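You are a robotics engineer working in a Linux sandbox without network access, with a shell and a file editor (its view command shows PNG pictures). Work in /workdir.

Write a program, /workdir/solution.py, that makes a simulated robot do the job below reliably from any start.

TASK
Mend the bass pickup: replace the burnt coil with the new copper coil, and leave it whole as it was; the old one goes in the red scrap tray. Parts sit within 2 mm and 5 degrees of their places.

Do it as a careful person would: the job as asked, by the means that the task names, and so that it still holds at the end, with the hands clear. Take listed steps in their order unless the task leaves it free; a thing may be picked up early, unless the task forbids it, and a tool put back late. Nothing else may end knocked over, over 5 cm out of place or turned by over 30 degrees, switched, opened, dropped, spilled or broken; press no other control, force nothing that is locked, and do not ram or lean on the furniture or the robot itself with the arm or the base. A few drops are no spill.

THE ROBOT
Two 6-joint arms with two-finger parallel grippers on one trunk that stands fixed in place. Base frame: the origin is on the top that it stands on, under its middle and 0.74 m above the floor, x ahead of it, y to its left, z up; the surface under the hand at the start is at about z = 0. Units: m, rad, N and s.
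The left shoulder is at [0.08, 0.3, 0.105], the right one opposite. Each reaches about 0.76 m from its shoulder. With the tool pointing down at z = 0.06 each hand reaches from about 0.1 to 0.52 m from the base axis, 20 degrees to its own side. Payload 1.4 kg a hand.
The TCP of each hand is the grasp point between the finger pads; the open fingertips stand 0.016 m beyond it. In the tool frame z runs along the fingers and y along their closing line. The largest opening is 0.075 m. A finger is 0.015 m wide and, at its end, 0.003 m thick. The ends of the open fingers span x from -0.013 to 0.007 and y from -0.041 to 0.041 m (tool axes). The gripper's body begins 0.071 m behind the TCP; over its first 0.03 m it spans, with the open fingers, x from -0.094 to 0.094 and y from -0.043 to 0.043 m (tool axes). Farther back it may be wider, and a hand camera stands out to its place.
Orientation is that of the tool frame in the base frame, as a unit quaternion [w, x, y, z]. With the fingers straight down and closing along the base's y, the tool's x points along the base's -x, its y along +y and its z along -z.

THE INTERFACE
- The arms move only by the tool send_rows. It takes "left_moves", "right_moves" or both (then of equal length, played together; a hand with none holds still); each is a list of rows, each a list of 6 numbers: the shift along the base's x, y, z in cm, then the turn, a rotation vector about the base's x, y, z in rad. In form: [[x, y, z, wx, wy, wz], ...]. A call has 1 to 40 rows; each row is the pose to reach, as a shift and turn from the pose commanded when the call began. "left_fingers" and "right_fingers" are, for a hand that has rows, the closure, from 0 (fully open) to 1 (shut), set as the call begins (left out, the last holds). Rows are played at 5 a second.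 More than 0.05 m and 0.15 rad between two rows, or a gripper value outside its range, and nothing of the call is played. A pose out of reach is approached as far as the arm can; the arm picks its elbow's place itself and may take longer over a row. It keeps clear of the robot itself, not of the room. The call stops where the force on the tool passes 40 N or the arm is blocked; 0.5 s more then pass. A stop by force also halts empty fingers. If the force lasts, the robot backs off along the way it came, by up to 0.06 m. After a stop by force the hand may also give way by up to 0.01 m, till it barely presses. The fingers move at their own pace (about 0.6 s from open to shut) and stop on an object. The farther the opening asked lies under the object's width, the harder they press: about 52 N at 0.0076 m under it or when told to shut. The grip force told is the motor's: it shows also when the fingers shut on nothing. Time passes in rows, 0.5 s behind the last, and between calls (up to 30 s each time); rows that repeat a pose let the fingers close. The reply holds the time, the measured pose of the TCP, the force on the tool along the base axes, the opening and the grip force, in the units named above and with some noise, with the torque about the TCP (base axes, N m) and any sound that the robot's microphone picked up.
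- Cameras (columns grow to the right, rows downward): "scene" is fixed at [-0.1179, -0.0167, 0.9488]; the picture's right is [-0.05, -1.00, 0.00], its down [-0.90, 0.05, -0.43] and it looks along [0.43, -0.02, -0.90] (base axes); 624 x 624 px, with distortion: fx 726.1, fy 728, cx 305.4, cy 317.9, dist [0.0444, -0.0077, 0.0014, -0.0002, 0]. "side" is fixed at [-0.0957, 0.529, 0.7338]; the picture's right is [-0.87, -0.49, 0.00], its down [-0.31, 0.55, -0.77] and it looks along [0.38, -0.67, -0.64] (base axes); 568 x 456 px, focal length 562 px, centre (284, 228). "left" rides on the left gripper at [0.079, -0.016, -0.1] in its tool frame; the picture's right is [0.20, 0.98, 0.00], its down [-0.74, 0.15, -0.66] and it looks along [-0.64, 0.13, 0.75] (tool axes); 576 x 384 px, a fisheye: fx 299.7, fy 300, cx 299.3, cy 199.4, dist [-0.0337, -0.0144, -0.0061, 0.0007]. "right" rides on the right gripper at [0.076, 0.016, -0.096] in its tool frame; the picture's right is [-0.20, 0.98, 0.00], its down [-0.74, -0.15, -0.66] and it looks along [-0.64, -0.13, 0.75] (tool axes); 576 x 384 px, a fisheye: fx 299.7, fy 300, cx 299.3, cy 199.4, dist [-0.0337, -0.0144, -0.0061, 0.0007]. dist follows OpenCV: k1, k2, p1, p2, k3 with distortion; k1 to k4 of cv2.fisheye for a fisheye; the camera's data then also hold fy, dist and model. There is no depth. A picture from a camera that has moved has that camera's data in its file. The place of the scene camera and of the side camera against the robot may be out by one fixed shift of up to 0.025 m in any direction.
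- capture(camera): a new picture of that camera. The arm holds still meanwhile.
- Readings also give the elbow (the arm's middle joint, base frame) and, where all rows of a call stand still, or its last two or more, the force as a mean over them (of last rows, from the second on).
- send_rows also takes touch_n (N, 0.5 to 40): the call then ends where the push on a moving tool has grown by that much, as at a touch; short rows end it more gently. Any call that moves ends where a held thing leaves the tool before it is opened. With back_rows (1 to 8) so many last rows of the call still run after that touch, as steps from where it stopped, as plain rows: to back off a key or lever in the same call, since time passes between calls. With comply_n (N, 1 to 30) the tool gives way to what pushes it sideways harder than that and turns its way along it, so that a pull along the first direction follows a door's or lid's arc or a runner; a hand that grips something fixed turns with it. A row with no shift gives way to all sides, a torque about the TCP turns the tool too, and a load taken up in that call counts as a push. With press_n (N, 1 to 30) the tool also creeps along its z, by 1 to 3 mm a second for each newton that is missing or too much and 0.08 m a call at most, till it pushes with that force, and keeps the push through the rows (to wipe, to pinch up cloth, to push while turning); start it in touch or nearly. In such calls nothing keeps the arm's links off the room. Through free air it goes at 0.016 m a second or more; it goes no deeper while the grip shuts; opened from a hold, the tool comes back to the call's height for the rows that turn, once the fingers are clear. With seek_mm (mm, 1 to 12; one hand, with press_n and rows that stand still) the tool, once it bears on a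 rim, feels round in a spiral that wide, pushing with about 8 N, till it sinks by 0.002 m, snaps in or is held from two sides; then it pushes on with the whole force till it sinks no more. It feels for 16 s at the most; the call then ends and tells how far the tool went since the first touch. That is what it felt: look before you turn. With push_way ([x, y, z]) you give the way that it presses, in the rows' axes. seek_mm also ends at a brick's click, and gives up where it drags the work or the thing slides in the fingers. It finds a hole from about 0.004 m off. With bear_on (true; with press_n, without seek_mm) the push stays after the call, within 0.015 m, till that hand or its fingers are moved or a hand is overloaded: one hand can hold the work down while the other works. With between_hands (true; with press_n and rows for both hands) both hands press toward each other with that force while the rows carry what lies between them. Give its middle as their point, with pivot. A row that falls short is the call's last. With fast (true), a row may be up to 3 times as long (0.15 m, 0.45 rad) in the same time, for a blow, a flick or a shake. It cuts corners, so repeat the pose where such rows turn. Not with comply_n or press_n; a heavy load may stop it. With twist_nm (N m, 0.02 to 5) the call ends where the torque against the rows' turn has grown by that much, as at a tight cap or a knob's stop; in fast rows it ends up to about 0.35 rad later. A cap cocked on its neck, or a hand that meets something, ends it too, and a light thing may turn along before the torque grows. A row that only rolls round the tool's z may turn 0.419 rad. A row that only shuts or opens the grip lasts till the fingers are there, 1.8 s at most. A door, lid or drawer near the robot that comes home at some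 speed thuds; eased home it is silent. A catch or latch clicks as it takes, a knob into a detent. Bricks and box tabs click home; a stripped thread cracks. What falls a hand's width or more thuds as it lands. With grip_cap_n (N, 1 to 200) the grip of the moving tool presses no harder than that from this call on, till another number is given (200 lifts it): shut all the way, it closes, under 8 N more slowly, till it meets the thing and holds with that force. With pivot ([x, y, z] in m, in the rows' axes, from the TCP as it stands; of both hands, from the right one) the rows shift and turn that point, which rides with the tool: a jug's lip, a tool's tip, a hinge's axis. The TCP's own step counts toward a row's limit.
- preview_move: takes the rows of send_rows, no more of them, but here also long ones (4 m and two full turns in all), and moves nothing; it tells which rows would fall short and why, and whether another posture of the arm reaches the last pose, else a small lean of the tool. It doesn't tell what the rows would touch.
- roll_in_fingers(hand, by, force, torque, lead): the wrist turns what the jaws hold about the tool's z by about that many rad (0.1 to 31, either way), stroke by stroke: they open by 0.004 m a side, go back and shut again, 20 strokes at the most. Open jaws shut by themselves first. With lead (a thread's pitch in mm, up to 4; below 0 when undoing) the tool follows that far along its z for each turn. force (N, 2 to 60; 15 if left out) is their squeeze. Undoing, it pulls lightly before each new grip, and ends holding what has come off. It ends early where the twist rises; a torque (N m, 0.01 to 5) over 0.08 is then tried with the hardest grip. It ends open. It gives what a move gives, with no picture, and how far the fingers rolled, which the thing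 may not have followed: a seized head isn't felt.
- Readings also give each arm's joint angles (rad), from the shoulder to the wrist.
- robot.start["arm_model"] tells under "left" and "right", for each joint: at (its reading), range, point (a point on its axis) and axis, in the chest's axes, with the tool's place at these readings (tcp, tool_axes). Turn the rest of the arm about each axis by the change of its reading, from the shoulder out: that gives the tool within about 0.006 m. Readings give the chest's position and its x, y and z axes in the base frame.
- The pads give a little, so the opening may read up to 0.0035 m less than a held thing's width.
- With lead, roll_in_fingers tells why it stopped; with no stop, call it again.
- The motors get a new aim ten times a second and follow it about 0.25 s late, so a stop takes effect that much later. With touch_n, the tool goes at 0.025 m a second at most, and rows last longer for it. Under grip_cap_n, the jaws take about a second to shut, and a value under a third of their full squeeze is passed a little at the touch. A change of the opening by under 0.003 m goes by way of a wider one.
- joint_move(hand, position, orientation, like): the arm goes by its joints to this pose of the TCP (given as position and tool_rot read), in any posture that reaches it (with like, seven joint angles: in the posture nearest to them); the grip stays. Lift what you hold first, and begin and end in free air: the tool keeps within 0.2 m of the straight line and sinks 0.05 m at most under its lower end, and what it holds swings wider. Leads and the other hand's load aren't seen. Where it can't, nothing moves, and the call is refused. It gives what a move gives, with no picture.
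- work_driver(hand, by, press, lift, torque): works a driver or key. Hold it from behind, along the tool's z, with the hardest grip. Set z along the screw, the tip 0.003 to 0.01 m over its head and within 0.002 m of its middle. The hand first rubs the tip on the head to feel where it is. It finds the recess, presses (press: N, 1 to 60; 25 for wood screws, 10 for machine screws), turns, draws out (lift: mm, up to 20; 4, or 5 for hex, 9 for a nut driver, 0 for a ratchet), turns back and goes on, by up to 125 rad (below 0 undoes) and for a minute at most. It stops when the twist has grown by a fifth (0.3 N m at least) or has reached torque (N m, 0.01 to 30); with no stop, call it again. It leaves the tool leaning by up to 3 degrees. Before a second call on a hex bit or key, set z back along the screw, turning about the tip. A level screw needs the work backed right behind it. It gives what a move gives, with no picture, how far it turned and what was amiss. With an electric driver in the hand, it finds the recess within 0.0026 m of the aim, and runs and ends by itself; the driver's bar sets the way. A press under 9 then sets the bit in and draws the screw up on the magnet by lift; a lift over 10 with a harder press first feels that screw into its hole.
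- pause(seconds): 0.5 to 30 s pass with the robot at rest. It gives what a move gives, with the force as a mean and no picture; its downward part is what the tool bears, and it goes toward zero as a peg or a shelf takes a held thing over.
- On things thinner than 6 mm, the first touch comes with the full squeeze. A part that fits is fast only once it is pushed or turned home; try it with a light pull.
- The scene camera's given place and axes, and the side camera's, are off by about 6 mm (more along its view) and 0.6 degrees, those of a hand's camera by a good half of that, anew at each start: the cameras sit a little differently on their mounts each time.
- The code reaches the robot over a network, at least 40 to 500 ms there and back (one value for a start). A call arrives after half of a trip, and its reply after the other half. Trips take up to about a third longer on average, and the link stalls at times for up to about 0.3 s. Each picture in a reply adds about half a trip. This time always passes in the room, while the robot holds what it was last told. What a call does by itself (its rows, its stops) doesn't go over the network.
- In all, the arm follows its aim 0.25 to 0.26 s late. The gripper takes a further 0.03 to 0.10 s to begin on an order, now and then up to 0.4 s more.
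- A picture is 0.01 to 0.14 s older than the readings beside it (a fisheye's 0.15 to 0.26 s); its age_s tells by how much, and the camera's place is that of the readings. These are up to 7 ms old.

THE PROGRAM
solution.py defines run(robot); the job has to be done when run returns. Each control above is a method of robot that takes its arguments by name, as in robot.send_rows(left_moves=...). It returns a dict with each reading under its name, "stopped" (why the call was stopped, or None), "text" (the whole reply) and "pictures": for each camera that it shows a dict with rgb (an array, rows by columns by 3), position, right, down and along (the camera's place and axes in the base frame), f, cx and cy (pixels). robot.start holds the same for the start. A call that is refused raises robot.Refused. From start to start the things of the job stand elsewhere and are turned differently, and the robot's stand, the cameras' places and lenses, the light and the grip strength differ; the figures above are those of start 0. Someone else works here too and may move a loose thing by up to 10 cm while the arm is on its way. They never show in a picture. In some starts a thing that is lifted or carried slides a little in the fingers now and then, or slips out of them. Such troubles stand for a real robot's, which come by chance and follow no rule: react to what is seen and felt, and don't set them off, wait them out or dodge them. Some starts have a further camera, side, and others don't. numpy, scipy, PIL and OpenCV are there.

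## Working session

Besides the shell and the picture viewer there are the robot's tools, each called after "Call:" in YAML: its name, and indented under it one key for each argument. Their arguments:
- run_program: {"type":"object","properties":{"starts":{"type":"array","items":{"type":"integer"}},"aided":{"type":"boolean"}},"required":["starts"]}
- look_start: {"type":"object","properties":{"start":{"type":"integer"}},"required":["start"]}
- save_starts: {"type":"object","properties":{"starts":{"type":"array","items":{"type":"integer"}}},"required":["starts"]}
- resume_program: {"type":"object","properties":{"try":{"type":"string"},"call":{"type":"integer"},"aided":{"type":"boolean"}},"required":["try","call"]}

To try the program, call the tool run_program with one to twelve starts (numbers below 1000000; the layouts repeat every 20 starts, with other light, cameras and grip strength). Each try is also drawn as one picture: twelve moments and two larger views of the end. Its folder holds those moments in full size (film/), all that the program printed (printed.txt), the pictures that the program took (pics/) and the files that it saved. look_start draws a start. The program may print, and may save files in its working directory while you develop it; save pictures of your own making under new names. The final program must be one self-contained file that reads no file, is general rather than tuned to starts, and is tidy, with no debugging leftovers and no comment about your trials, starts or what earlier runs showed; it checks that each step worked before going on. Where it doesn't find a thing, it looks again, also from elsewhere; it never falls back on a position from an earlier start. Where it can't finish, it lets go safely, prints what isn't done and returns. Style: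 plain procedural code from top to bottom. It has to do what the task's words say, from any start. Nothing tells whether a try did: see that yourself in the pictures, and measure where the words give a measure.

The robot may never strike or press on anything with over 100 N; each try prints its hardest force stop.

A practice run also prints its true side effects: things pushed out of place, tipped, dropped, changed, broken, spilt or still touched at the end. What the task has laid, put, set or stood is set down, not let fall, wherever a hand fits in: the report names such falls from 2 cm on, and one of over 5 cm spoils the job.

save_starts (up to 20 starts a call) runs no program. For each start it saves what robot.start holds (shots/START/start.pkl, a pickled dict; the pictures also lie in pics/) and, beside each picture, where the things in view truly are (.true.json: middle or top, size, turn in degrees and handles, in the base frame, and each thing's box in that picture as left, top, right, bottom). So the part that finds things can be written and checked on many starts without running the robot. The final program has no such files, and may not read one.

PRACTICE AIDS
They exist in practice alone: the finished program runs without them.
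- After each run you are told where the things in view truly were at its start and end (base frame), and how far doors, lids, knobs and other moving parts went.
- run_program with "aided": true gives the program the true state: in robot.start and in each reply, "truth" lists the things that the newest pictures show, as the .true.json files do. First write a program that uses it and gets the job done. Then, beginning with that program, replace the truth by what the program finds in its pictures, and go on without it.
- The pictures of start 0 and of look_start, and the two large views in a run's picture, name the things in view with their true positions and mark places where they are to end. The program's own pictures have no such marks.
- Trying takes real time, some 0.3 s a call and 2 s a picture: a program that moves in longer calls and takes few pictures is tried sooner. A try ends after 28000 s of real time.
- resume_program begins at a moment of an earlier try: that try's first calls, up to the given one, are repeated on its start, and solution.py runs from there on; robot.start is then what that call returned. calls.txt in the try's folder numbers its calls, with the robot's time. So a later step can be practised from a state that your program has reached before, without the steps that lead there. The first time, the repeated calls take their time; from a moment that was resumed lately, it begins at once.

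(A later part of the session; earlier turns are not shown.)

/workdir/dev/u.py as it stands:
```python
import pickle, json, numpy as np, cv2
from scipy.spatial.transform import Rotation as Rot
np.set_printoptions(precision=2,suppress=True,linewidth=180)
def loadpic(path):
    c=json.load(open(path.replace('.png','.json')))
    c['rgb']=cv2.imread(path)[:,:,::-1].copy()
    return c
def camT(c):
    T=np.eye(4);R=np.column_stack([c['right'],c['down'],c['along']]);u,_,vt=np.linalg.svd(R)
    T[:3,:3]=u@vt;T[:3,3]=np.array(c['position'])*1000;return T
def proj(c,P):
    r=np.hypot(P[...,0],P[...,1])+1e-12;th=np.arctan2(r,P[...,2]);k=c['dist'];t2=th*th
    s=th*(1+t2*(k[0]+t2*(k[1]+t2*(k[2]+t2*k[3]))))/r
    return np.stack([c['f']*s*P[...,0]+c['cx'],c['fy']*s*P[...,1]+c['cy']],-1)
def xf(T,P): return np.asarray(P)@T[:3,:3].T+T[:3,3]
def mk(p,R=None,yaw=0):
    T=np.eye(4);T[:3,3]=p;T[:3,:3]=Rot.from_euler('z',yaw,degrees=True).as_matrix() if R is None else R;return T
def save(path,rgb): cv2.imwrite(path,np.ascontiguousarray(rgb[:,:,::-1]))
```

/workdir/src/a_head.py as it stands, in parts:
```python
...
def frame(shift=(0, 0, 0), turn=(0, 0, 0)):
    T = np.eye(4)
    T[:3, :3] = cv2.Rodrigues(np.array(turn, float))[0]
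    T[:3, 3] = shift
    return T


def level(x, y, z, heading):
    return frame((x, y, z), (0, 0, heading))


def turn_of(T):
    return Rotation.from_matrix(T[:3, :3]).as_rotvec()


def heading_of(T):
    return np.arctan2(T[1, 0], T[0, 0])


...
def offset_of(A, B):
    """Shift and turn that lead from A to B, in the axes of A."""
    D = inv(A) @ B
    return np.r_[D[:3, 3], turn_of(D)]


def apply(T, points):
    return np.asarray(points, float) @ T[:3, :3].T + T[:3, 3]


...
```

```bash
cd /workdir && cat dev/lib.py dev/base1.py dev/e5.py dev/ba.py
```

```text
import sys, pickle, json, glob, time
sys.path.insert(0,'/workdir/dev')
exec(''.join(open(f).read() for f in sorted(glob.glob('/workdir/src/[a-z]_*.py'))))
from u import loadpic, save
np.set_printoptions(precision=2,suppress=True,linewidth=200)
def overlay(view,items,crop=None,sc=2.5,text=''):
    crop=crop or (0,0,*view.size)
    im=cv2.resize(view.rgb[crop[1]:crop[3],crop[0]:crop[2]].clip(0,255).astype(np.uint8),None,fx=sc,fy=sc,interpolation=cv2.INTER_CUBIC)
    for thing,pose,bodies in items:
        f=measure_edges(view,thing,pose,bodies,1.5)
        if f is None: continue
        uv=project(view,f[0],pose);miss=((uv-f[1])*f[2]).sum(1)
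        for p,m,w in zip(uv,miss,f[3]):
            cv2.circle(im,tuple((((p-crop[:2]+.5)*sc-.5)*16).round().astype(int)),12,(0,255,0) if abs(m)<.7 and w>.1 else (255,0,0),-1,cv2.LINE_AA,4)
    cv2.putText(im,text,(3,14),0,.45,(255,255,0))
    return im
def sheet(ims,cols,out='/tmp/a.png'):
    ims=list(ims)
    while len(ims)%cols: ims.append(ims[0]*0)
    save(out,np.vstack([np.hstack(ims[i:i+cols]) for i in range(0,len(ims),cols)]))
import os, pickle, json, time
import numpy as np, cv2
from scipy.spatial.transform import Rotation as Rot
np.set_printoptions(precision=3,suppress=True,linewidth=180)
S = {}; LOG = []
JOINTS = [0, 1, 3, 4, 5, 6]
def frame(p=(0, 0, 0), w=(0, 0, 0)):
    T = np.eye(4); T[:3, :3] = cv2.Rodrigues(np.array(w, float))[0]; T[:3, 3] = p; return T
def turn_of(T): return Rot.from_matrix(T[:3, :3]).as_rotvec()
def down(p, deg):
    a = np.radians(deg); T = frame(p); T[:3, :3] = [[np.cos(a), np.sin(a), 0], [np.sin(a), -np.cos(a), 0], [0, 0, -1]]; return T
def fk(q):
    T = frame(S['chest']); J = []
    for a, p, d in zip(S['axis'], S['point'], q - S['at']):
        J.append((T[:3, :3] @ a, T[:3, :3] @ p + T[:3, 3]))
        G = frame(w=a * d); G[:3, 3] = p - G[:3, :3] @ p; T = T @ G
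    T = T @ S['tool']
    return T, np.array([np.r_[np.cross(a, T[:3, 3] - p), a] for a, p in J]).T
def ik(T, q):
    q = q.copy()
    for i in range(40):
        F, J = fk(q); e = np.r_[T[:3, 3] - F[:3, 3], turn_of(T @ np.linalg.inv(F))]
        d = np.linalg.solve(J, e); q += d * min(1, .3 / (np.abs(d).max() + 1e-12))
        if np.abs(d).max() < 1e-6: break
    return q
def keep(r, tag=''):
    S['r'] = r; w, x, y, z = r['right_tool_rot']
    S['T'] = frame(np.array(r['right_position']) * 1000, Rot.from_quat([x, y, z, w]).as_rotvec())
    S['qr'] = np.array(r['right_joint angles'])[JOINTS]; S['q'] = ik(S['T'], S['qr'])
    LOG.append(dict(tag=tag, q=S['q'], qr=S['qr'], cmd=S.get('cmd'), T=S['T'], F=r['right_wrist_force'], M=r['right_wrist_torque'], t=r['time'], gap=r['right_finger_gap'], stopped=r['stopped']))
def init(robot):
    m = robot.start['arm_model']['right']
    S['chest'] = np.array([0, 0, 105.]); S['at'] = np.array(m['at'])[JOINTS]
    S['axis'] = np.array(m['axis'])[JOINTS]; S['axis'] /= np.linalg.norm(S['axis'], axis=1)[:, None]
    S['point'] = np.array(m['point'])[JOINTS] * 1000
    S['tool'] = frame(np.array(m['tcp']) * 1000, Rot.from_matrix(np.array(m['tool_axes']).T).as_rotvec())
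    keep(robot.start); S['cmd'] = S['q'].copy()
def play(robot, qs, tag='', **kw):
    A = fk(S['cmd'])[0]; rows = []
    for q in qs:
        B = fk(q)[0]; rows.append([float(v) for v in np.r_[(B[:3, 3] - A[:3, 3]) / 10, turn_of(B @ np.linalg.inv(A))]])
    r = robot.send_rows(right_moves=rows, **kw); S['cmd'] = qs[-1].copy(); keep(r, tag); return r
def gq(robot, q, hold=0, **kw):
    n = int(np.abs(q - S['cmd']).max() / .06) + 1
    return play(robot, [S['cmd'] + (q - S['cmd']) * k / n for k in range(1, n + 1)] + [q] * hold, **kw)
def snap(robot, cam='right', tag=''):
    c = robot.capture(camera=cam)['pictures'][cam]
    LOG.append(dict(LOG[-1], tag='snap:' + tag, pic=c)); return c
def save(): pickle.dump(LOG, open('log.pkl', 'wb'))
def run(robot):
    init(robot)
    c = np.array([t for t in robot.start['truth'] if 'cover' in t['name']][0]['centre']) * [1000, 1000, 0]
    gq(robot, ik(down([300, -250, 170], 200), S['q']))
    for d, h in (([-20, -30, 150], 270), ([0, 0, 110], 270), ([0, -20, 88], 270), ([-30, 0, 100], 180), ([-10, 20, 110], 135), ([-10, -20, 110], 225), ([10, -20, 120], 305),
                 ([-90, -10, 130], 270), ([70, -10, 120], 270), ([-60, 90, 140], 230), ([-100, 50, 130], 180)):
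        gq(robot, ik(down(c + d, h), S['q']), hold=1); snap(robot, tag='holder')
    q0 = ik(down(c + [-90, -20, 110], 255), S['q']); gq(robot, q0)
    for f in (0, .27, .5):
        gq(robot, q0, hold=4, right_fingers=f); snap(robot, tag='fing')
    save()
"""bundle adjustment of model dimensions from edges (dev only)"""
import sys; sys.path.insert(0,'/workdir/dev')
from u import *
from scipy.ndimage import map_coordinates, gaussian_filter
from scipy.optimize import least_squares

def seg(a,b,n,out,name,depth=0,sil=False):
    a=np.array(a,float);b=np.array(b,float);t=(np.arange(n)+.5)/n
    t=.06+.88*t
    P=a+(b-a)*t[:,None];D=np.tile((b-a)/np.linalg.norm(b-a),(n,1))
    return dict(P=P,D=D,N=np.tile(np.array(out,float),(n,1)),name=[name]*n,depth=np.full(n,float(depth)),sil=np.full(n,sil))
def arc(c,r,a0,a1,n,name,depth=0,sil=False,inward=False):
    a=np.radians(a0+(a1-a0)*(np.arange(n)+.5)/n);N=np.stack([np.cos(a),np.sin(a),0*a],1)
    return dict(P=np.array(c,float)+r*N,D=np.stack([-N[:,1],N[:,0],0*a],1),N=-N if inward else N,name=[name]*n,depth=np.full(n,float(depth)),sil=np.full(n,sil))
def rect(x0,x1,w,z,nx,ny,name,depth=0,sil=False):
    return [seg((x0,w,z),(x1,w,z),nx,(0,1,0),name+'+y',depth,sil),seg((x0,-w,z),(x1,-w,z),nx,(0,-1,0),name+'-y',depth,sil),
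            seg((x1,-w,z),(x1,w,z),ny,(1,0,0),name+'+x',depth,sil),seg((x0,-w,z),(x0,w,z),ny,(-1,0,0),name+'-x',depth,sil)]
def cat(L): return {k:np.concatenate([np.asarray(l[k]) for l in L]) for k in L[0]}
def box(x0,x1,w,z0,z1): return np.array([(x,y,z) for x in np.linspace(x0,x1,7) for y in (-w,w) for z in (z0,z1)],float)
def holes(g,r,z,name,inward=True,x0=0): return [arc((x0+k*g['pitch'],0,z),r,0,360,14,name,inward=inward) for k in (-1.5,-.5,.5,1.5)]
def coil(g,L,w,rc,z,h,rh,name,x0=0):
    a,b=x0-L/2,x0+L/2
    return [seg((a+rc,w,z),(b-w,w,z),24,(0,1,0),name+'+y',h),seg((a+rc,-w,z),(b-w,-w,z),24,(0,-1,0),name+'-y',h),
            arc((b-w,0,z),w,-90,90,16,name+'round',h),seg((a,-w+rc,z),(a,w-rc,z),5,(-1,0,0),name+'-x',h),
            arc((a+rc,w-rc,z),rc,90,180,4,name+'corner',h),arc((a+rc,-w+rc,z),rc,180,270,4,name+'corner',h)]+holes(g,rh,z,name+'hole')
def model(g,what):
    L=[]
    if 'holder' in what:
        L+=rect(-g['bl']/2,g['bl']/2,g['bw']/2,g['bh'],40,18,'block',g['bh'],True)
        L+=rect(-g['pl']/2,g['pl']/2,g['pw']/2,25,30,16,'plate',25-g['bh'],True)
        L+=rect(g['c0'],g['c1'],g['cw']/2,g['cz'],10,8,'clampA',2,True)+rect(-g['c1'],-g['c0'],g['cw']/2,g['cz'],10,8,'clampB',2,True)
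    if 'pins' in what: L+=holes(g,g['pr'],g['pz'],'pin',False)
    if 'cover' in what: L+=rect(-g['vl']/2,g['vl']/2,g['vw']/2,g['vz'],24,8,'cover',g['vz']-25)+holes(g,g['vr'],g['vz'],'coverhole')
    if 'white' in what: L+=coil(g,g['wl'],g['ww']/2,g['wc'],g['wz'],13,g['wr'],'white',g['wx'])
    if 'burnt' in what: L+=coil(g,g['kl'],g['kw']/2,g['kc'],36,11,g['kr'],'burnt',g['kx'])
    if 'screen' in what: L+=rect(-g['sl']/2,g['sl']/2,g['sw']/2,37,4,8,'screen',1)[2:]+holes(g,g['sr'],37,'screenhole')
    return cat(L)
def hullmask(c,T,P,m,grow):
    uv=proj(c,xf(T,P));h=cv2.convexHull(uv.astype(np.float32)).round().astype(np.int32)
    cv2.fillConvexPoly(m,h,1);cv2.polylines(m,[h],True,1,2*grow+1)
def fingermask(c):
    g=cv2.GaussianBlur(c['rgb'],(0,0),1.2).astype(float);d=((g.max(2)<62)&(g.max(2)-g.min(2)<14)).astype(np.uint8)
    d[:150]=0;d=cv2.morphologyEx(d,cv2.MORPH_OPEN,np.ones((3,3)));n,l=cv2.connectedComponents(d)
    return cv2.dilate(np.isin(l,[k for k in set(l[375,200:400]) if k]).astype(np.uint8),np.ones((9,9)))
def place(c,T,M):
    cam=np.linalg.inv(T)[:3,3];P=M['P'].copy();front=((cam-P)*M['N']).sum(1)>0
    P[front&M['sil'],2]-=M['depth'][front&M['sil']]
    return P,front
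def measure(c,T,M,what,rad):
    P,front=place(c,T,M)
    uv=proj(c,xf(T,P));d=proj(c,xf(T,P+.1*M['D']))-uv;d/=np.linalg.norm(d,axis=1)[:,None];n=np.stack([-d[:,1],d[:,0]],1)
    n*=np.sign((n*(proj(c,xf(T,P+.1*M['N']))-uv)).sum(1))[:,None]
    ok=(uv[:,0]>8)&(uv[:,0]<568)&(uv[:,1]>4)&(uv[:,1]<380)
    ij=np.clip(uv.round().astype(int),0,[575,383]);ok&=c['fm'][ij[:,1],ij[:,0]]==0
    low=proj(c,xf(T,P-M['depth'][:,None]*[0,0,1]));thick=((low-uv)*n).sum(1)
    ok&=~(front&~M['sil']&(thick>.5)&(thick<4))
    isn=lambda *s:np.array([x.startswith(s) for x in M['name']])
    def hide(P,sel,grow=2):
        m=np.zeros((384,576),np.uint8);hullmask(c,T,P,m,grow);ok[sel&(m[ij[:,1],ij[:,0]]>0)]=False
    hol=isn('block','plate','clamp')
    for s in (1,-1): hide(box(s*52,s*78,9,22,27.5),isn('block','plate'),1)
    if 'holder' in what:
        top={'cover':(46.5,13.2,53),'white':(43,10.5,50),'screen':(43,10.5,43),'burnt':(43,10.5,36)}
        for k,(l,w,z) in top.items():
            if k in what: hide(box(-l,l,w,25,z),hol)
        for k in (-1.5,-.5,.5,1.5):
            z0=37 if 'screen' in what else 36 if 'burnt' in what else 25
            if 'pins' in what: hide(box(k*19-2.5,k*19+2.5,2.5,z0,53),~isn('pin'),1)
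    s=np.arange(-rad-1,rad+1.01,.25)
    q=uv[:,None,None]+s[None,:,None,None]*n[:,None,None]+np.array([-1,0,1.])[None,None,:,None]*d[:,None,None]*np.where(isn('pin')|np.array(['hole' in x for x in M['name']]),.5,1)[:,None,None,None]
    v=np.stack([map_coordinates(c['sm'][...,k],[q[...,1],q[...,0]],order=3,prefilter=False) for k in range(3)],-1).mean(2)
    gr=np.linalg.norm(v[:,2:]-v[:,:-2],axis=2)*2;s=s[1:-1]
    pk=(gr[:,1:-1]>=gr[:,2:])&(gr[:,1:-1]>gr[:,:-2]);sc=np.where(pk,gr[:,1:-1]*np.exp(-.5*(s[1:-1]/rad)**2),0)
    i=sc.argmax(1)+1;r=np.arange(len(i));a,b,e=gr[r,i-1],gr[r,i],gr[r,i+1]
    off=s[i]+.25*.5*(a-e)/np.minimum(a-2*b+e,-1e-6);ok&=(sc.max(1)>0)&(b>5)
    return dict(ok=ok,pt=uv+off[:,None]*n,n=n,w=np.minimum(b/20,1),off=off)
def step(T,x): return T@mk(x[:3],Rot.from_rotvec(x[3:6]/50).as_matrix())
def view(path,what,pose=None,shift=None):
    c=loadpic(path);c['sm']=gaussian_filter(c['rgb'].astype(float),(.4,.4,0));c['fm']=fingermask(c)
    return dict(c=c,what=what,T=np.linalg.inv(camT(c))@(mk([269,-115,0],yaw=-90) if pose is None else pose),path=path)
def coarse(v,g):
    c=v['c'];M=model(g,v['what']);gx=cv2.Sobel(gaussian_filter(c['sm'],(1,1,0)),-1,1,0)/8;gy=cv2.Sobel(gaussian_filter(c['sm'],(1,1,0)),-1,0,1)/8
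    best=None
    for yaw in np.arange(-4,4.1,1):
        T=v['T']@mk([0,0,0],yaw=yaw);m=measure(c,T,M,v['what'],1);P,_=place(c,T,M);uv=proj(c,xf(T,P));n=m['n']
        for dx in range(-24,25,2):
            for dy in range(-24,25,2):
                ij=np.clip((uv+[dx,dy]).round().astype(int),0,[575,383])
                sc=np.minimum(np.linalg.norm(gx[ij[:,1],ij[:,0]]*n[:,:1]+gy[ij[:,1],ij[:,0]]*n[:,1:],axis=1),12).sum()
                if best is None or sc>best[0]: best=(sc,T,uv+[dx,dy],P)
    _,T,uv,P=best
    x=least_squares(lambda x:np.r_[(proj(c,xf(step(T,x),P))-uv).ravel(),x[3:]*10],np.zeros(6)).x;v['T']=step(T,x)
def adjust(V,g,free,rads):
    for rad in rads:
        ms=[measure(v['c'],v['T'],model(g,v['what']),v['what'],rad) for v in V]
        def res(v,m,M,x):
            T=step(v['T'],x);P,_=place(v['c'],v['T'],M);return (((proj(v['c'],xf(T,P))-m['pt'])*m['n']).sum(1)*m['w'])[m['ok']]
        for it in range(4):
            A=np.eye(len(free)+6*len(V))*1e-2;b=np.zeros(len(A));cache={}
            for k,(v,m) in enumerate(zip(V,ms)):
                key=tuple(v['what'])
                if key not in cache: cache[key]=[model(g,key)]+[model({**g,f:g[f]+.01},key) for f in free]
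                Ms=cache[key];r=res(v,m,Ms[0],np.zeros(6))
                J=np.stack([res(v,m,M,np.zeros(6))-r for M in Ms[1:]]+[res(v,m,Ms[0],np.eye(6)[j]*.01)-r for j in range(6)],1)/.01
                w=1/(1+(r/(.15*rad))**2);ix=np.r_[np.arange(len(free)),len(free)+6*k+np.arange(6)].astype(int)
                A[np.ix_(ix,ix)]+=J.T@(J*w[:,None]);b[ix]-=J.T@(w*r)
            x=np.linalg.solve(A,b)
            for j,f in enumerate(free): g[f]+=x[j]
            for k,v in enumerate(V): v['T']=step(v['T'],x[len(free)+6*k:][:6])
    sd=np.sqrt(np.diag(np.linalg.inv(A)))*.2
    print(' '.join(f'{f}={g[f]:.2f}({sd[j]:.2f})' for j,f in enumerate(free)))
def draw(V,g,out,crop=(170,0,430,260),sc=2.5,cols=3):
    ims=[]
    for v in V:
        c=v['c'];M=model(g,v['what']);m=measure(c,v['T'],M,v['what'],2);P,_=place(c,v['T'],M);uv=proj(c,xf(v['T'],P))
        cr=v.get('crop',crop)
        im=cv2.resize(c['rgb'][cr[1]:cr[3],cr[0]:cr[2]],None,fx=sc,fy=sc,interpolation=cv2.INTER_CUBIC)
        for p,ok,o in zip(uv,m['ok'],m['off']):
            cv2.circle(im,tuple((((p-cr[:2]+.5)*sc-.5)*16).round().astype(int)),16,(0,255,0) if ok and abs(o)<.5 else (255,0,0) if ok else (0,0,255),-1,cv2.LINE_AA,4)
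        ims.append(im)
    while len(ims)%cols: ims.append(ims[0]*0)
    save(out,np.vstack([np.hstack(ims[i:i+cols]) for i in range(0,len(ims),cols)]))
G=dict(bl=170,bw=68,bh=22,pl=112,pw=27,c0=52,c1=78,cw=18,cz=27,pitch=19,pr=2.5,pz=52,vl=93,vw=26.4,vz=52.5,vr=3,wl=86,ww=18,wc=4,wz=50,wr=3,wx=0,kl=86,kw=21,kc=5,kr=3,kx=0,sl=86,sw=21,sr=3)
```

View /workdir/start0/pics/000_scene.png

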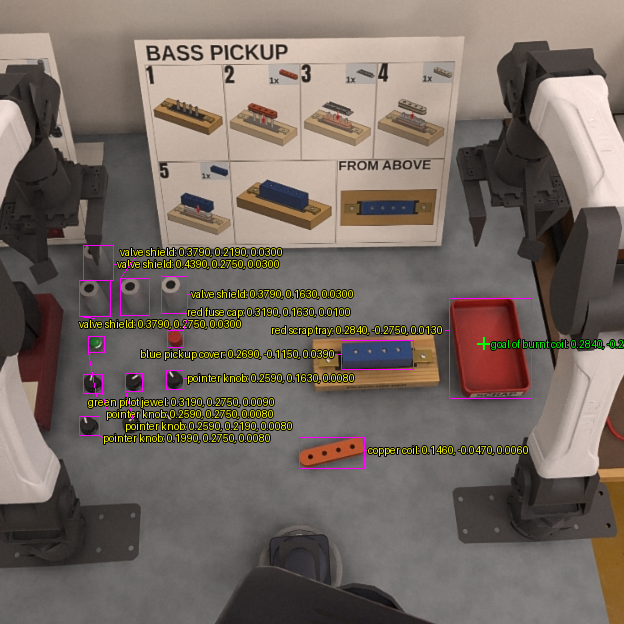

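```bash
cd /workdir && cat dev/u.py dev/mont.py dev/plot.py; ls runs runs/003_start0 runs/003_start0/pics | head -80; cat shots/0/pics/000_scene.true.json | head -c 3000
```

```text
import pickle, json, numpy as np, cv2
from scipy.spatial.transform import Rotation as Rot
np.set_printoptions(precision=2,suppress=True,linewidth=180)
def loadpic(path):
    c=json.load(open(path.replace('.png','.json')))
    c['rgb']=cv2.imread(path)[:,:,::-1].copy()
    return c
def camT(c):
    T=np.eye(4);R=np.column_stack([c['right'],c['down'],c['along']]);u,_,vt=np.linalg.svd(R)
    T[:3,:3]=u@vt;T[:3,3]=np.array(c['position'])*1000;return T
def proj(c,P):
    r=np.hypot(P[...,0],P[...,1])+1e-12;th=np.arctan2(r,P[...,2]);k=c['dist'];t2=th*th
    s=th*(1+t2*(k[0]+t2*(k[1]+t2*(k[2]+t2*k[3]))))/r
    return np.stack([c['f']*s*P[...,0]+c['cx'],c['fy']*s*P[...,1]+c['cy']],-1)
def xf(T,P): return np.asarray(P)@T[:3,:3].T+T[:3,3]
def mk(p,R=None,yaw=0):
    T=np.eye(4);T[:3,3]=p;T[:3,:3]=Rot.from_euler('z',yaw,degrees=True).as_matrix() if R is None else R;return T
def save(path,rgb): cv2.imwrite(path,np.ascontiguousarray(rgb[:,:,::-1]))
import sys
from PIL import Image
# usage: mont.py out cols scale [crop=x0,y0,x1,y1] files...
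out, cols, sc = sys.argv[1], int(sys.argv[2]), float(sys.argv[3])
fs = sys.argv[4:]; crop=None
if fs[0].startswith('crop='):
    crop=tuple(map(int,fs[0][5:].split(','))); fs=fs[1:]
ims=[Image.open(f).convert('RGB') for f in fs]
if crop: ims=[i.crop(crop) for i in ims]
ims=[i.resize((int(i.width*sc),int(i.height*sc)),Image.BICUBIC) for i in ims]
w=max(i.width for i in ims); h=max(i.height for i in ims)
W=Image.new('RGB',(w*cols,h*((len(ims)+cols-1)//cols)))
for k,i in enumerate(ims): W.paste(i,((k%cols)*w,(k//cols)*h))
W.save(out)
import numpy as np, cv2
def panel(series,title,w=320,h=240,yr=None):
    im=np.full((h,w,3),255,np.uint8);X=np.concatenate([s[0] for s in series]);Y=np.concatenate([s[1] for s in series])
    x0,x1=X.min(),X.max();y0,y1=(Y.min(),Y.max()) if yr is None else yr
    cols=[(200,0,0),(0,150,0),(0,0,220),(150,0,150),(0,150,150),(0,0,0)]
    for k,(x,y) in enumerate(series):
        p=np.stack([10+(np.array(x)-x0)/(x1-x0+1e-9)*(w-20),h-10-(np.array(y)-y0)/(y1-y0+1e-9)*(h-35)],1).round().astype(np.int32)
        cv2.polylines(im,[p],False,cols[k%6],1,cv2.LINE_AA)
        for q in p: cv2.circle(im,tuple(map(int,q)),2,cols[k%6],-1)
    cv2.putText(im,f'{title} x[{x0:.3g},{x1:.3g}] y[{y0:.3g},{y1:.3g}]',(3,14),0,.42,(0,0,0));cv2.rectangle(im,(0,0),(w-1,h-1),(150,150,150))
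    return im
runs:
002_start0
003_start0
004_start0
005_start0
005_start2
005_start5
006_start0
006_start12
006_start17
006_start3
006_start5
006_start8

runs/003_start0:
calls.txt
film
film.png
log.pkl
pics
printed.txt
solution.py

runs/003_start0/pics:
000_left.json
000_left.png
000_right.json
000_right.png
000_scene.json
000_scene.png
000_side.json
000_side.png
007_right.json
007_right.png
010_right.json
010_right.png
012_right.json
012_right.png
022_right.json
022_right.png
026_right.json
026_right.png
032_right.json
032_right.png
035_right.json
035_right.png
037_right.json
037_right.png
{"time_s": 0.0, "things": [{"name": "copper coil", "centre": [0.146, -0.047, 0.006], "size": [0.086, 0.021, 0.011], "yaw": 101.0, "tilt": 0, "foot_top_z": [0.0, 0.011], "box": [299, 437, 364, 468]}, {"name": "white taped coil", "centre": [0.269, -0.115, 0.044], "size": [0.086, 0.018, 0.013], "yaw": -90.0, "tilt": 0, "foot_top_z": [0.037, 0.05]}, {"name": "blue pickup cover", "centre": [0.269, -0.115, 0.039], "size": [0.093, 0.026, 0.027], "yaw": -90.0, "tilt": 0, "foot_top_z": [0.025, 0.053], "box": [341, 340, 413, 369]}, {"name": "scrap", "top": [0.284, -0.275, 0.004], "size": [0.134, 0.084], "yaw": 0.0}, {"name": "valve shield", "centre": [0.379, 0.275, 0.03], "size": [0.027, 0.027, 0.06], "yaw": -90.0, "tilt": 0, "foot_top_z": [0.0, 0.06], "box": [79, 280, 110, 316]}, {"name": "valve shield", "centre": [0.439, 0.275, 0.03], "size": [0.027, 0.027, 0.06], "yaw": -90.0, "tilt": 0, "foot_top_z": [0.0, 0.06], "box": [83, 245, 113, 280]}, {"name": "valve shield", "centre": [0.379, 0.219, 0.03], "size": [0.027, 0.027, 0.06], "yaw": -90.0, "tilt": 0, "foot_top_z": [0.0, 0.06], "box": [120, 278, 149, 315]}, {"name": "green pilot jewel", "centre": [0.319, 0.275, 0.009], "size": [0.019, 0.018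, 0.017], "yaw": -90.0, "tilt": 0, "foot_top_z": [0.0, 0.017], "box": [88, 336, 104, 352]}, {"name": "valve shield", "centre": [0.379, 0.163, 0.03], "size": [0.027, 0.027, 0.06], "yaw": -90.0, "tilt": 0, "foot_top_z": [0.0, 0.06], "box": [161, 276, 187, 313]}, {"name": "red scrap tray", "centre": [0.284, -0.275, 0.013], "size": [0.14, 0.09, 0.026], "yaw": 0.0, "tilt": 0, "foot_top_z": [0.0, 0.026], "box": [449, 298, 531, 398]}, {"name": "pointer knob", "centre": [0.259, 0.275, 0.008], "size": [0.023, 0.022, 0.016], "yaw": -100.0, "tilt": 0, "foot_top_z": [0.0, 0.016], "box": [83, 374, 102, 393]}, {"name": "red fuse cap", "centre": [0.319, 0.163, 0.01], "size": [0.019, 0.018, 0.02], "yaw": -90.0, "tilt": 0, "foot_top_z": [0.0, 0.02], "box": [167, 330, 183, 347]}, {"name": "pointer knob", "centre": [0.259, 0.219, 0.008], "size": [0.023, 0.022, 0.016], "yaw": -145.0, "tilt": 0, "foot_top_z": [0.0, 0.016], "box": [125, 373, 142, 391]}, {"name": "red patch plug", "centre": [0.31, -0.422, 0.007], "size": [0.014, 0.014, 0.07], "yaw": -90.0, "tilt": 90, "foot_top_z": [0.0, 0.014]}, {"name": "pointer knob", "centre": [0.259, 0.163, 0.008], "size": [0.023, 0.022, 0.016], "yaw": -60.0, "tilt": 0, "foot_top_z": [0.0, 0.016], "box": [166, 370, 183, 389]}, {"name": "pointer knob", "centre": [0.199, 0.275, 0.008], "size": [0.023, 0.022, 0.016], "yaw": -70.0, "tilt": 0, "foot_top_z": [0.0, 0.016], "box": [79, 416, 99, 435]}]}
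```

```bash
cd /workdir && ls runs/004_start0/pics | grep png | tr '\n' ' '; python3 dev/mont.py /tmp/a.png 4 0.9 crop=110,0,480,330 runs/003_start0/pics/{007,012,022,026,032,037}_right.png runs/004_start0/pics/{045,051,064,072,078,091,098,104,108}_right.png
```

```text
045_right.png 051_right.png 055_right.png 059_right.png 062_right.png 064_right.png 072_right.png 078_right.png 082_right.png 086_right.png 089_right.png 091_right.png 098_right.png 104_right.png 108_right.png 109_scene.png 
```

View /tmp/a.png

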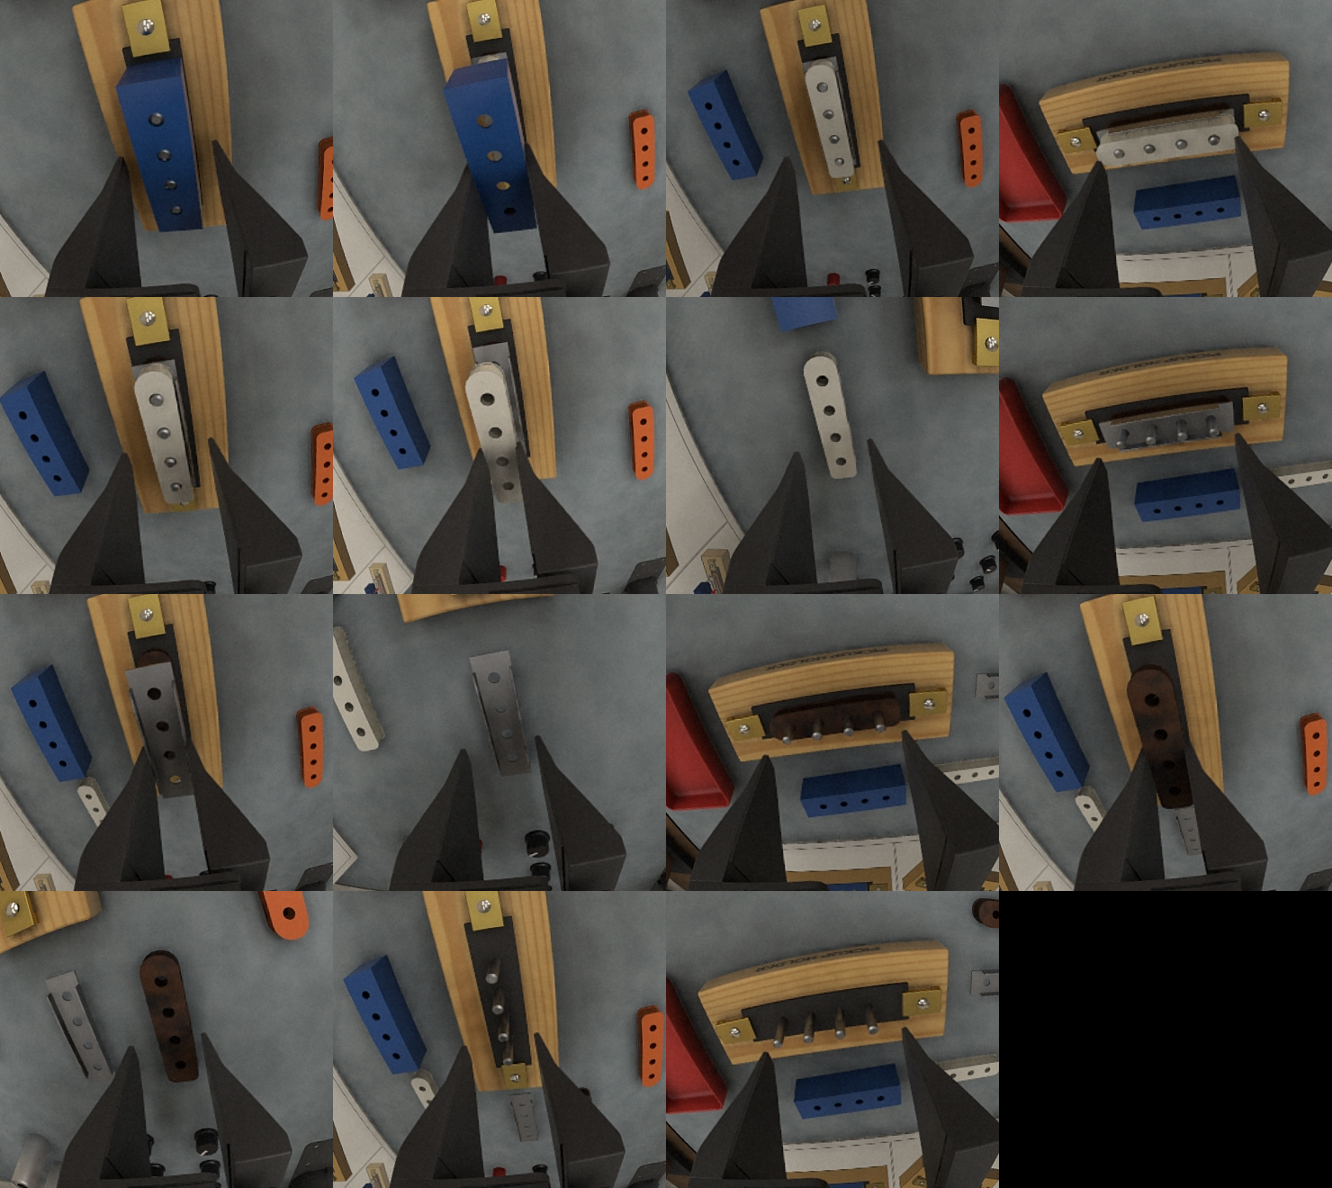

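```bash
cd /workdir && ls -la /tmp/cal.pkl /tmp/*.py 2>/dev/null; cat > /tmp/t1.py <<'EOF'
exec(open('/workdir/dev/lib.py').read())
C=pickle.load(open('/tmp/cal.pkl','rb'))
for s,L in C.items():
    print(s)
    for q,T,m,H,sh,co,cs in L[:11]:
        W=T@m@H
        print('  ',np.round(q,2),W[:3,3],np.degrees(turn_of(W@inv(level(0,0,0,-np.pi/2)))),round(sh,2))
    if s==3: break
st=pickle.load(open('shots/0/start.pkl','rb'))
print(st['arm_model']['right'])
EOF
python3 /tmp/t1.py
```

```text
-rw-r--r-- 1 agent agent 34874 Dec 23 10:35 /tmp/cal.pkl
-rw-r--r-- 1 agent agent  1737 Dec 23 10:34 /tmp/t.py
0
   [ 0.81  0.03  1.7   1.43  1.56 -0.74] [ 265.18 -125.31    1.61] [-0.83  1.64 -2.1 ] 0.99
   [ 0.83  0.13  1.72  1.28  1.56 -0.74] [ 264.82 -123.24    2.03] [-0.96  1.75 -2.37] 1.0
   [ 0.79  0.12  1.85  1.19  1.56 -0.77] [ 267.32 -124.12    2.27] [-0.7   1.7  -2.57] 0.99
   [0.7  0.09 1.86 1.21 1.56 0.68] [ 265.39 -121.36    1.65] [-0.28  2.41 -2.97] 1.0
   [0.66 0.08 1.84 1.25 1.56 1.42] [ 265.33 -118.94    2.79] [ 0.31  3.3  -2.82] 0.94
   [ 0.7   0.1   1.78  1.25  1.56 -0.06] [ 263.54 -121.72    3.5 ] [-1.5   2.08 -2.14] 0.92
   [ 0.8   0.05  1.8   1.28  1.56 -1.36] [ 266.43 -124.4     1.89] [-0.8   2.04 -1.84] 0.96
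   [ 1.07 -0.07  1.87  1.33  1.56 -0.52] [ 264.98 -130.16    0.84] [-1.49  1.86 -2.65] 0.91
   [ 0.67  0.3   1.49  1.34  1.56 -0.89] [ 265.4  -121.45    4.03] [-0.67  2.22 -2.08] 0.9
   [1.04 0.31 1.4  1.42 1.56 0.16] [ 259.99 -126.32    2.86] [-0.51  2.8  -2.35] 1.0
   [1.   0.05 1.76 1.35 1.56 0.98] [ 263.82 -126.08    1.18] [-0.23  2.57 -2.57] 0.94
3
   [ 0.55  0.05  1.68  1.42  1.56 -1.  ] [ 316.93 -156.64   -1.22] [1.54 1.44 7.2 ] 0.97
   [ 0.6   0.15  1.69  1.28  1.56 -0.98] [ 320.39 -160.87    1.89] [-0.06  0.91  6.9 ] 0.99
   [ 0.56  0.15  1.82  1.19  1.56 -1.01] [ 319.65 -161.88    1.55] [0.45 1.07 6.66] 1.0
   [0.47 0.14 1.81 1.21 1.56 0.44] [ 315.35 -161.37    1.8 ] [1.03 1.99 6.78] 1.0
   [0.42 0.14 1.77 1.25 1.56 1.18] [ 314.06 -161.29    2.18] [1.11 1.19 6.77] 0.97
   [ 0.47  0.16  1.72  1.27  1.56 -0.29] [ 314.68 -163.      2.06] [0.   2.55 6.73] 0.97
   [ 0.55  0.08  1.77  1.29  1.56 -1.61] [ 317.26 -158.99    1.16] [0.9  4.62 6.97] 0.86
   [ 0.78 -0.11  1.91  1.33  1.56 -0.8 ] [ 317.3  -151.37    0.27] [-0.44  3.07  6.7 ] 0.94
   [ 0.48  0.36  1.41  1.36  1.56 -1.08] [ 321.55 -170.46    2.89] [-0.    1.36  6.91] 1.0
   [ 0.85  0.3   1.43  1.4   1.56 -0.04] [ 328.51 -156.45    0.39] [0.79 2.34 7.09] 0.97
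   [0.75 0.03 1.78 1.35 1.56 0.72] [ 319.06 -152.22   -0.12] [2.24 3.32 7.49] 0.94
{'at': [0.00803, 0.45169, 0.0, 1.28543, 1.42035, 1.55614, 0.01623], 'range': [[-2.58309, 3.01942], [-1.53589, 2.05949], [0.0, 0.0], [0.03491, 3.05433], [-1.53589, 1.53589], [0.03491, 3.10669], [-2.05949, 2.05949]], 'point': [[0.06, -0.3, -0.0409], [0.08, -0.2998, 0.0], [0.08, -0.2998, 0.0], [0.1952, -0.2989, 0.2376], [0.4468, -0.2969, 0.2561], [0.4851, -0.2966, 0.1815], [0.445, -0.2964, 0.1469]], 'axis': [[0.0, 0.0, 1.0], [-0.008, 1.0, 0.0], [0.0, 0.0, 0.0], [-0.008, 1.0, 0.0], [-0.008, 1.0, 0.0], [-0.9998, -0.008, 0.016], [-0.0161, 0.0145, -0.9998]], 'slides': [False, False, False, False, False, False, False], 'tcp': [0.3989, -0.2941, 0.0166], 'tool_axes': [[-0.9998, 0.0083, 0.0162], [0.0085, 0.9999, 0.0144], [-0.0161, 0.0145, -0.9998]]}
```

```bash
cd /workdir && cat /tmp/t.py; cat > dev/armfit.py <<'EOF'
exec(open('/workdir/dev/lib.py').read())
C=pickle.load(open('/tmp/cal.pkl','rb'))
J=[0,1,3,4,5,6]
def mkarm(m):
    a=np.array(m['axis'])[J];a/=norm(a,axis=1)[:,None]
    return SimpleNamespace(axis=a,point=np.array(m['point'])[J]*1000,at=np.array(m['at'])[J],tool=frame(np.array(m['tcp'])*1000,Rotation.from_matrix(np.array(m['tool_axes']).T).as_rotvec()))
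def fk(A,q):
    T=frame((0,0,105));Js=[]
    for a,p,d in zip(A.axis,A.point,q-A.at):
        Js.append((T[:3,:3]@a,apply(T,p)))
        G=frame(turn=a*d);G[:3,3]=p-G[:3,:3]@p;T=T@G
    return T@A.tool,Js
for s,L in C.items():
    st=pickle.load(open(f'shots/{s}/start.pkl','rb'));A=mkarm(st['arm_model']['right'])
    tr=[t for t in json.load(open(f'shots/{s}/pics/000_scene.true.json'))['things'] if 'cover' in t['name']][0]
    H0=level(tr['centre'][0]*1000,tr['centre'][1]*1000,0,tr['yaw']*DEG)
    L=L[:11]
    def res(x,mode):
        out=[]
        for q,T,m,H,sh,co,cs in L:
            F=fk(A,q+x[:6]/1000)[0]
            W=F@frame(x[9:12],x[12:15]/1000)@m@H
            Hh=H0@level(x[6],x[7],0,x[8]/1000)
            # error measured at the holder
            if abs(heading_of(inv(Hh)@W))>1.5: W=W@END_FOR_END
            o=offset_of(Hh,W);out.append(np.r_[o[:3],o[3:]/DEG])
        return np.array(out)
    for mode,pr in (('joints',[50]*6+[.5,.5,2]+[.01]*6),('joints+holder',[50]*6+[50,50,50]+[.01]*6),('all',[50]*6+[.5,.5,2]+[3]*3+[20]*3)):
        r=least_squares(lambda x:np.r_[(res(x,mode)/[.7,.7,.7,.6,.4,.2]).ravel(),x/pr],np.zeros(15),loss='soft_l1')
        print(s,mode,np.round(r.x,1),'rms',res(r.x,mode).std(0))
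EOF
python3 dev/armfit.py
```

```text
exec(open('/workdir/dev/lib.py').read())
OUT={};ims=[]
for s in (0,3,5,8,12,17):
    L=[l for l in pickle.load(open(f'runs/006_start{s}/log.pkl','rb')) if 'pic' in l]
    c=np.array([t for t in json.load(open(f'shots/{s}/pics/000_scene.true.json'))['things'] if 'cover' in t['name']][0]['centre'])*1000
    ms=[]
    for l in (L[0],L[1],L[11],L[12],L[13]):
        g=inv(l['T'])@given_place(l['pic']);g[:3,3]=[79,16,-100];v=new_view(l['pic'],g);t=time.time();m,q=fit_mount(v,l['gap']*1000,g);ms.append(m)
        print(s,m[:3,3],turn_of(inv(g)@m)/DEG,'%.2f %.1fs'%(q,time.time()-t),end=' | ')
    print();M=ms[2];OUT[s]=[]
    for k,l in enumerate(L[:11]):
        v=new_view(l['pic'],l['T']@M);v.hidden=[apply(l['T'],b) for b in finger_bodies(75)]
        t=time.time();best=None
        for p in search(v,HOLDER,c,45,(-90+np.arange(-8,9,2))*DEG,count=2):
            b=[apply(p@frame((0,0,25)),COVER.body)]
            p,q=fit_pose(v,HOLDER,p,p,np.array([20,20,20,.1,.1,.1]),b,(8,5,3))
            b=[apply(p@frame((0,0,25)),COVER.body)]
            p,q=fit_pose(v,HOLDER,p,p,np.array([20,20,20,.1,.1,.1]),b,(3,2,1.5))
            if best is None or q>best[1]: best=(p,q,b)
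        p,q,b=best;pc,qc=fit_pose(v,COVER,p@frame((0,0,25)),p@frame((0,0,25)),np.array([2,2,2,.001,.02,.02]))
        o=offset_of(p@frame((0,0,25)),pc)
        if s in(0,5): print('  ',k,p[:3,3]-c*[1,1,0],turn_of(p@level(0,0,0,90*DEG))/DEG,'%.2f %.2f %.1fs'%(q,qc,time.time()-t),o[:3],o[3:]/DEG)
        OUT[s].append((l['q'],l['T'],M,inv(v.place)@p,q,o,qc))
        if s==5 and k<6: ims.append(overlay(v,[(HOLDER,p,b),(COVER,pc,[])],(150,0,450,260),2))
    print('   q',np.array([o[4] for o in OUT[s]]))
sheet(ims,3);pickle.dump(OUT,open('/tmp/cal.pkl','wb'))
0 joints [ 28.3 -14.3  23.2 -42.5  17.4 -15.3   0.1   0.2   0.8  -0.    0.    0.    0.   -0.   -0. ] rms [1.29 1.43 0.39 0.52 0.52 0.32]
0 joints+holder [  6.3 -12.9  21.8 -42.4  17.5 -31.7   4.6   5.3  -4.3  -0.    0.    0.    0.   -0.   -0. ] rms [1.11 1.26 0.39 0.52 0.52 0.32]
0 all [ 27.2 -10.5  16.7 -33.   17.8 -15.4   0.2   0.4   1.8  -0.9   0.    0.9   1.8  -8.5  -2.5] rms [0.83 0.84 0.42 0.43 0.39 0.32]
3 joints [  5.1 -17.9  27.2 -24.9  26.6 126.4  -0.2   0.   -0.9  -0.    0.    0.    0.   -0.   -0. ] rms [1.17 1.02 0.99 1.06 0.78 0.25]
3 joints+holder [  6.6 -13.9  22.8 -26.2  26.4 133.4  -1.6   0.9  -6.9  -0.    0.    0.    0.   -0.    0. ] rms [1.13 1.04 0.9  1.06 0.78 0.25]
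3 all [  3.9 -16.7  -5.5  10.7  25.8 118.6  -0.2  -0.   -0.8   0.    0.5   8.2   2.6  -9.3   6.7] rms [0.83 0.65 0.95 1.11 0.7  0.25]
5 joints [ 32.  -22.5  29.7 -61.6  -0.4 -33.    0.    1.2   2.2  -0.    0.   -0.    0.   -0.   -0. ] rms [1.62 1.74 0.71 0.72 0.72 0.27]
5 joints+holder [  3.  -10.1  16.1 -60.    0.3 -58.6   4.   10.2  -0.3  -0.   -0.    0.    0.   -0.   -0. ] rms [1.1  1.44 0.53 0.72 0.73 0.27]
5 all [ 29.7 -18.7  26.9 -53.6  -1.  -31.6   0.1   1.1   3.2  -1.2   0.3   0.    4.6 -11.4  -5. ] rms [1.25 0.92 0.83 0.61 0.54 0.28]
8 joints [14.7 -3.7 15.1 15.6 39.2 18.3  0.  -7.5 -0.6 -0.   0.   0.  -0.  -0.  -0. ] rms [1.41 1.48 0.55 2.03 0.79 0.27]
8 joints+holder [ 10.7 -18.6  30.8  17.4  37.4  24.3   2.7 -12.2 -11.   -0.    0.    0.    0.   -0.   -0. ] rms [1.07 1.43 0.42 2.03 0.78 0.27]
8 all [16.  -6.  11.6 25.9 41.2 17.5  0.  -8.9 -0.6 -1.   0.3  1.8 -0.1 -7.3  2.2] rms [1.31 0.77 0.54 2.04 0.75 0.27]
12 joints [-17.8  10.2   4.   27.2   6.7  17.5   0.1  -3.4  -1.3  -0.    0.    0.   -0.   -0.   -0. ] rms [2.22 1.41 0.65 0.61 0.67 0.22]
12 joints+holder [  5.6 -14.4  34.3  22.5   4.3  47.5  -1.7 -14.2  -8.6  -0.    0.    0.    0.   -0.   -0. ] rms [1.06 1.45 0.56 0.6  0.65 0.22]
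12 all [-12.8   7.5 -17.8  57.7   8.9  20.3   0.1  -6.1  -1.4  -0.6   0.4   6.8  -0.3 -10.1   2.3] rms [1.71 0.71 0.61 0.44 0.55 0.21]
17 joints [ 20.6  -4.5  12.8 -24.9  28.2 -36.5   0.3  -0.2   0.2  -0.   -0.    0.    0.   -0.   -0. ] rms [1.05 1.69 0.46 0.46 0.49 0.37]
17 joints+holder [  7.8 -20.4  30.4 -25.4  28.3 -42.2   6.4  -1.1  -6.7  -0.    0.    0.    0.   -0.   -0. ] rms [1.08 1.38 0.41 0.46 0.49 0.37]
17 all [ 19.7  -3.4   3.7 -12.4  28.2 -33.7   0.4  -0.2   0.7  -1.   -0.1   2.2   1.4  -6.8  -4.4] rms [0.77 1.22 0.43 0.41 0.4  0.37]
```

```bash
cd /workdir && cat dev/e3.py dev/e4.py; cat > /tmp/t1.py <<'EOF'
import pickle,numpy as np
np.set_printoptions(precision=0,suppress=True,linewidth=200)
for s in (0,3,5,8,12,17):
    L=[l for l in pickle.load(open(f'runs/006_start{s}/log.pkl','rb')) if 'pic' not in l]
    P=[[] for j in range(6)];N=[[] for j in range(6)]
    for a,b in zip(L[1:],L[2:]):
        d=b['q']-a['q'];lag=(b['cmd']-b['q'])*1000
        for j in range(6):
            if d[j]>.005:P[j].append(lag[j])
            if d[j]<-.005:N[j].append(lag[j])
    print(s,' | '.join(f"{np.mean(p):5.1f}({np.std(p):.1f}) {np.mean(n):5.1f}({np.std(n):.1f})" for p,n in zip(P,N)))
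    if s==0:
        for a,b in zip(L[1:],L[2:]): print('    ',(b['q']-a['q'])*1000,(b['cmd']-b['q'])*1000,b['t'])
EOF
python3 /tmp/t1.py 2>/dev/null
```

```text
def tr():
    for t in LOG[-1].get('truth', []):
        if not any(k in t['name'] for k in ('valve','knob','jewel','fuse','plug','scrap','ampl','copper')): print('   ', t['name'], t['centre'], t['yaw'], t['tilt'])

def put(robot, p, z):
    goto(robot, [p[0], p[1], 0.11], down(270))
    goto(robot, [p[0], p[1], z + 0.015], down(270))
    shift(robot, [0,0,-0.04], step=0.004, touch_n=5)
    shift(robot, [0,0,0], fingers=0.5, hold=3)
    shift(robot, [0,0,0.03])
    snap(robot, 'right'); tr()
    shift(robot, [0,0,0.06])

def run(robot):
    keep(robot.start)
    c = np.array([0.269, -0.115, 0.0])
    put(robot, [0.36, 0.0], 0.025)
    for name, z, p in (('screen', 0.0535, [0.27, 0.04]), ('burnt', 0.043, [0.21, 0.04])):
        goto(robot, c + [0, 0, 0.10], down(270), n=1)
        goto(robot, c + [0, 0, 0.085], down(180), n=2, fingers=0.0)
        snap(robot, 'right'); tr()
        goto(robot, c + [0, 0, 0.085], down(270), n=2, fingers=0.4)
        snap(robot, 'right')
        goto(robot, c + [0, 0, z], down(270), n=3)
        snap(robot, 'right')
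        shift(robot, [0,0,0], fingers=1.0, hold=5, grip_cap_n=20)
        snap(robot, 'right')
        shift(robot, [0,0,0.05], step=0.005)
        snap(robot, 'right'); tr()
        put(robot, p, 0.02)
    goto(robot, c + [0, 0, 0.10], down(270), n=1)
    goto(robot, c + [0, 0, 0.075], down(270), n=2)
    snap(robot, 'right'); tr()
    goto(robot, c + [0, 0, 0.08], down(180), n=2, fingers=0.0)
    snap(robot, 'right'); tr()
    snap(robot, 'scene')
    save()
def run(robot):
    init(robot)
    c = [t for t in robot.start['truth'] if 'cover' in t['name']][0]['centre']
    gq(robot, ik(down([300, -250, 170], 200), S['q']))
    q0 = ik(down([c[0]*1000, c[1]*1000, 105], 270), S['q'])
    gq(robot, q0)
    for f in (0, .3, .6, .75, 1):
        gq(robot, q0, hold=4, right_fingers=f); snap(robot, tag='fing')
    gq(robot, q0, hold=4, right_fingers=.2)
    sg = np.array([1, 1, -1, 1, 1, 1.])
    for k, a in enumerate(np.r_[np.arange(0, .05, .005), np.arange(.05, -.05, -.005), np.arange(-.05, .0501, .005)]):
        gq(robot, q0 + a * sg * np.array([1, 1, .8, 1.2, 1.2, 1.2]), tag='sweep')
        if k % 4 == 0: snap(robot, tag='sweep')
    save()
0   5.9(1.6)  -5.6(1.9) |  17.8(2.0) -19.0(2.5) |  13.5(3.1) -16.5(4.1) |  10.0(2.8) -13.9(2.0) |   nan(nan)   nan(nan) |  13.1(6.8) -17.7(5.7)
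     [ 583.  -61.  151.  -55.    1. -638.] [  6. -19.  15. -16.  13. -17.] 5.1
     [  22.   99.   20. -152.    1.    5.] [  4.  16.   8. -11.  11.  -2.] 6.8
     [-36.  -7. 131. -88.  -1. -33.] [ -6. -23.  16. -17.  12. -14.] 8.4
     [ -93.  -33.    4.   19.    1. 1448.] [ -6. -18.  -6.  10.  11.  16.] 14.5
     [-43.  -6. -20.  36.   2. 739.] [ -8. -21. -16.  13.   9.  16.] 18.1
     [   42.    11.   -51.     5.     2. -1478.] [  8.  21. -23.  13.   7. -18.] 24.4
     [  100.   -49.    20.    34.    -1. -1301.] [  6. -20.  13.  12.   8. -15.] 29.9
     [ 269. -115.   66.   48.   -2.  847.] [  7. -19.  18.   8.  10.  18.] 33.9
     [-398.  369. -383.   12.    3. -376.] [ -3.  16. -12.   5.   7. -14.] 36.4
     [ 374.    8.  -90.   76.   -4. 1051.] [  7.  18. -15.  11.  11.  17.] 41.2
     [ -44. -264.  366.  -71.    2.  820.] [ -4. -14.  11. -12.   9.  14.] 45.2
     [    8.  -129.   204.   -73.    -0. -1248.] [  3. -17.  13. -13.   9. -31.] 50.5
     [  1.  -3.   2.  -1.   1. -17.] [  3. -15.  11. -13.   8. -15.] 52.1
     [ 0. -1.  1.  0. -0.  0.] [  2. -14.  10. -13.   8. -15.] 54.3
     [ 1. -0.  1. -0. -0. -0.] [  1. -13.  10. -12.   8. -15.] 56.4
3   6.9(2.4)  -6.3(2.2) |  12.7(2.8) -18.4(3.9) |  14.0(3.2) -20.7(3.6) |  11.3(3.4) -11.8(3.1) |   6.2(0.0)   nan(nan) |  16.8(2.6) -11.4(4.5)
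5   6.4(3.0)  -5.4(1.8) |  16.2(7.4) -19.7(1.6) |  16.0(3.1) -23.8(11.7) |   9.7(2.4) -12.0(3.5) |   nan(nan)   nan(nan) |  13.3(8.5) -18.8(6.0)
8   8.1(2.2)  -6.0(2.5) |  10.9(4.3) -21.4(2.7) |  17.7(2.4) -17.8(3.0) |   8.6(2.0) -11.4(6.3) |   6.5(0.0)  15.1(0.0) |  20.0(4.6) -18.9(4.3)
12   8.0(2.0)  -6.9(1.0) |  18.5(2.0) -23.9(1.9) |  11.5(13.0) -16.3(9.2) |  10.6(2.4) -13.7(2.3) |   6.2(0.0)   nan(nan) |  17.4(3.0) -16.0(4.4)
17   6.2(2.8)  -7.5(4.0) |  11.9(5.0) -18.3(2.9) |  16.8(3.1) -19.7(4.1) |  11.2(3.4) -15.1(3.1) |   nan(nan)   nan(nan) |  16.3(3.4) -15.9(4.3)
```

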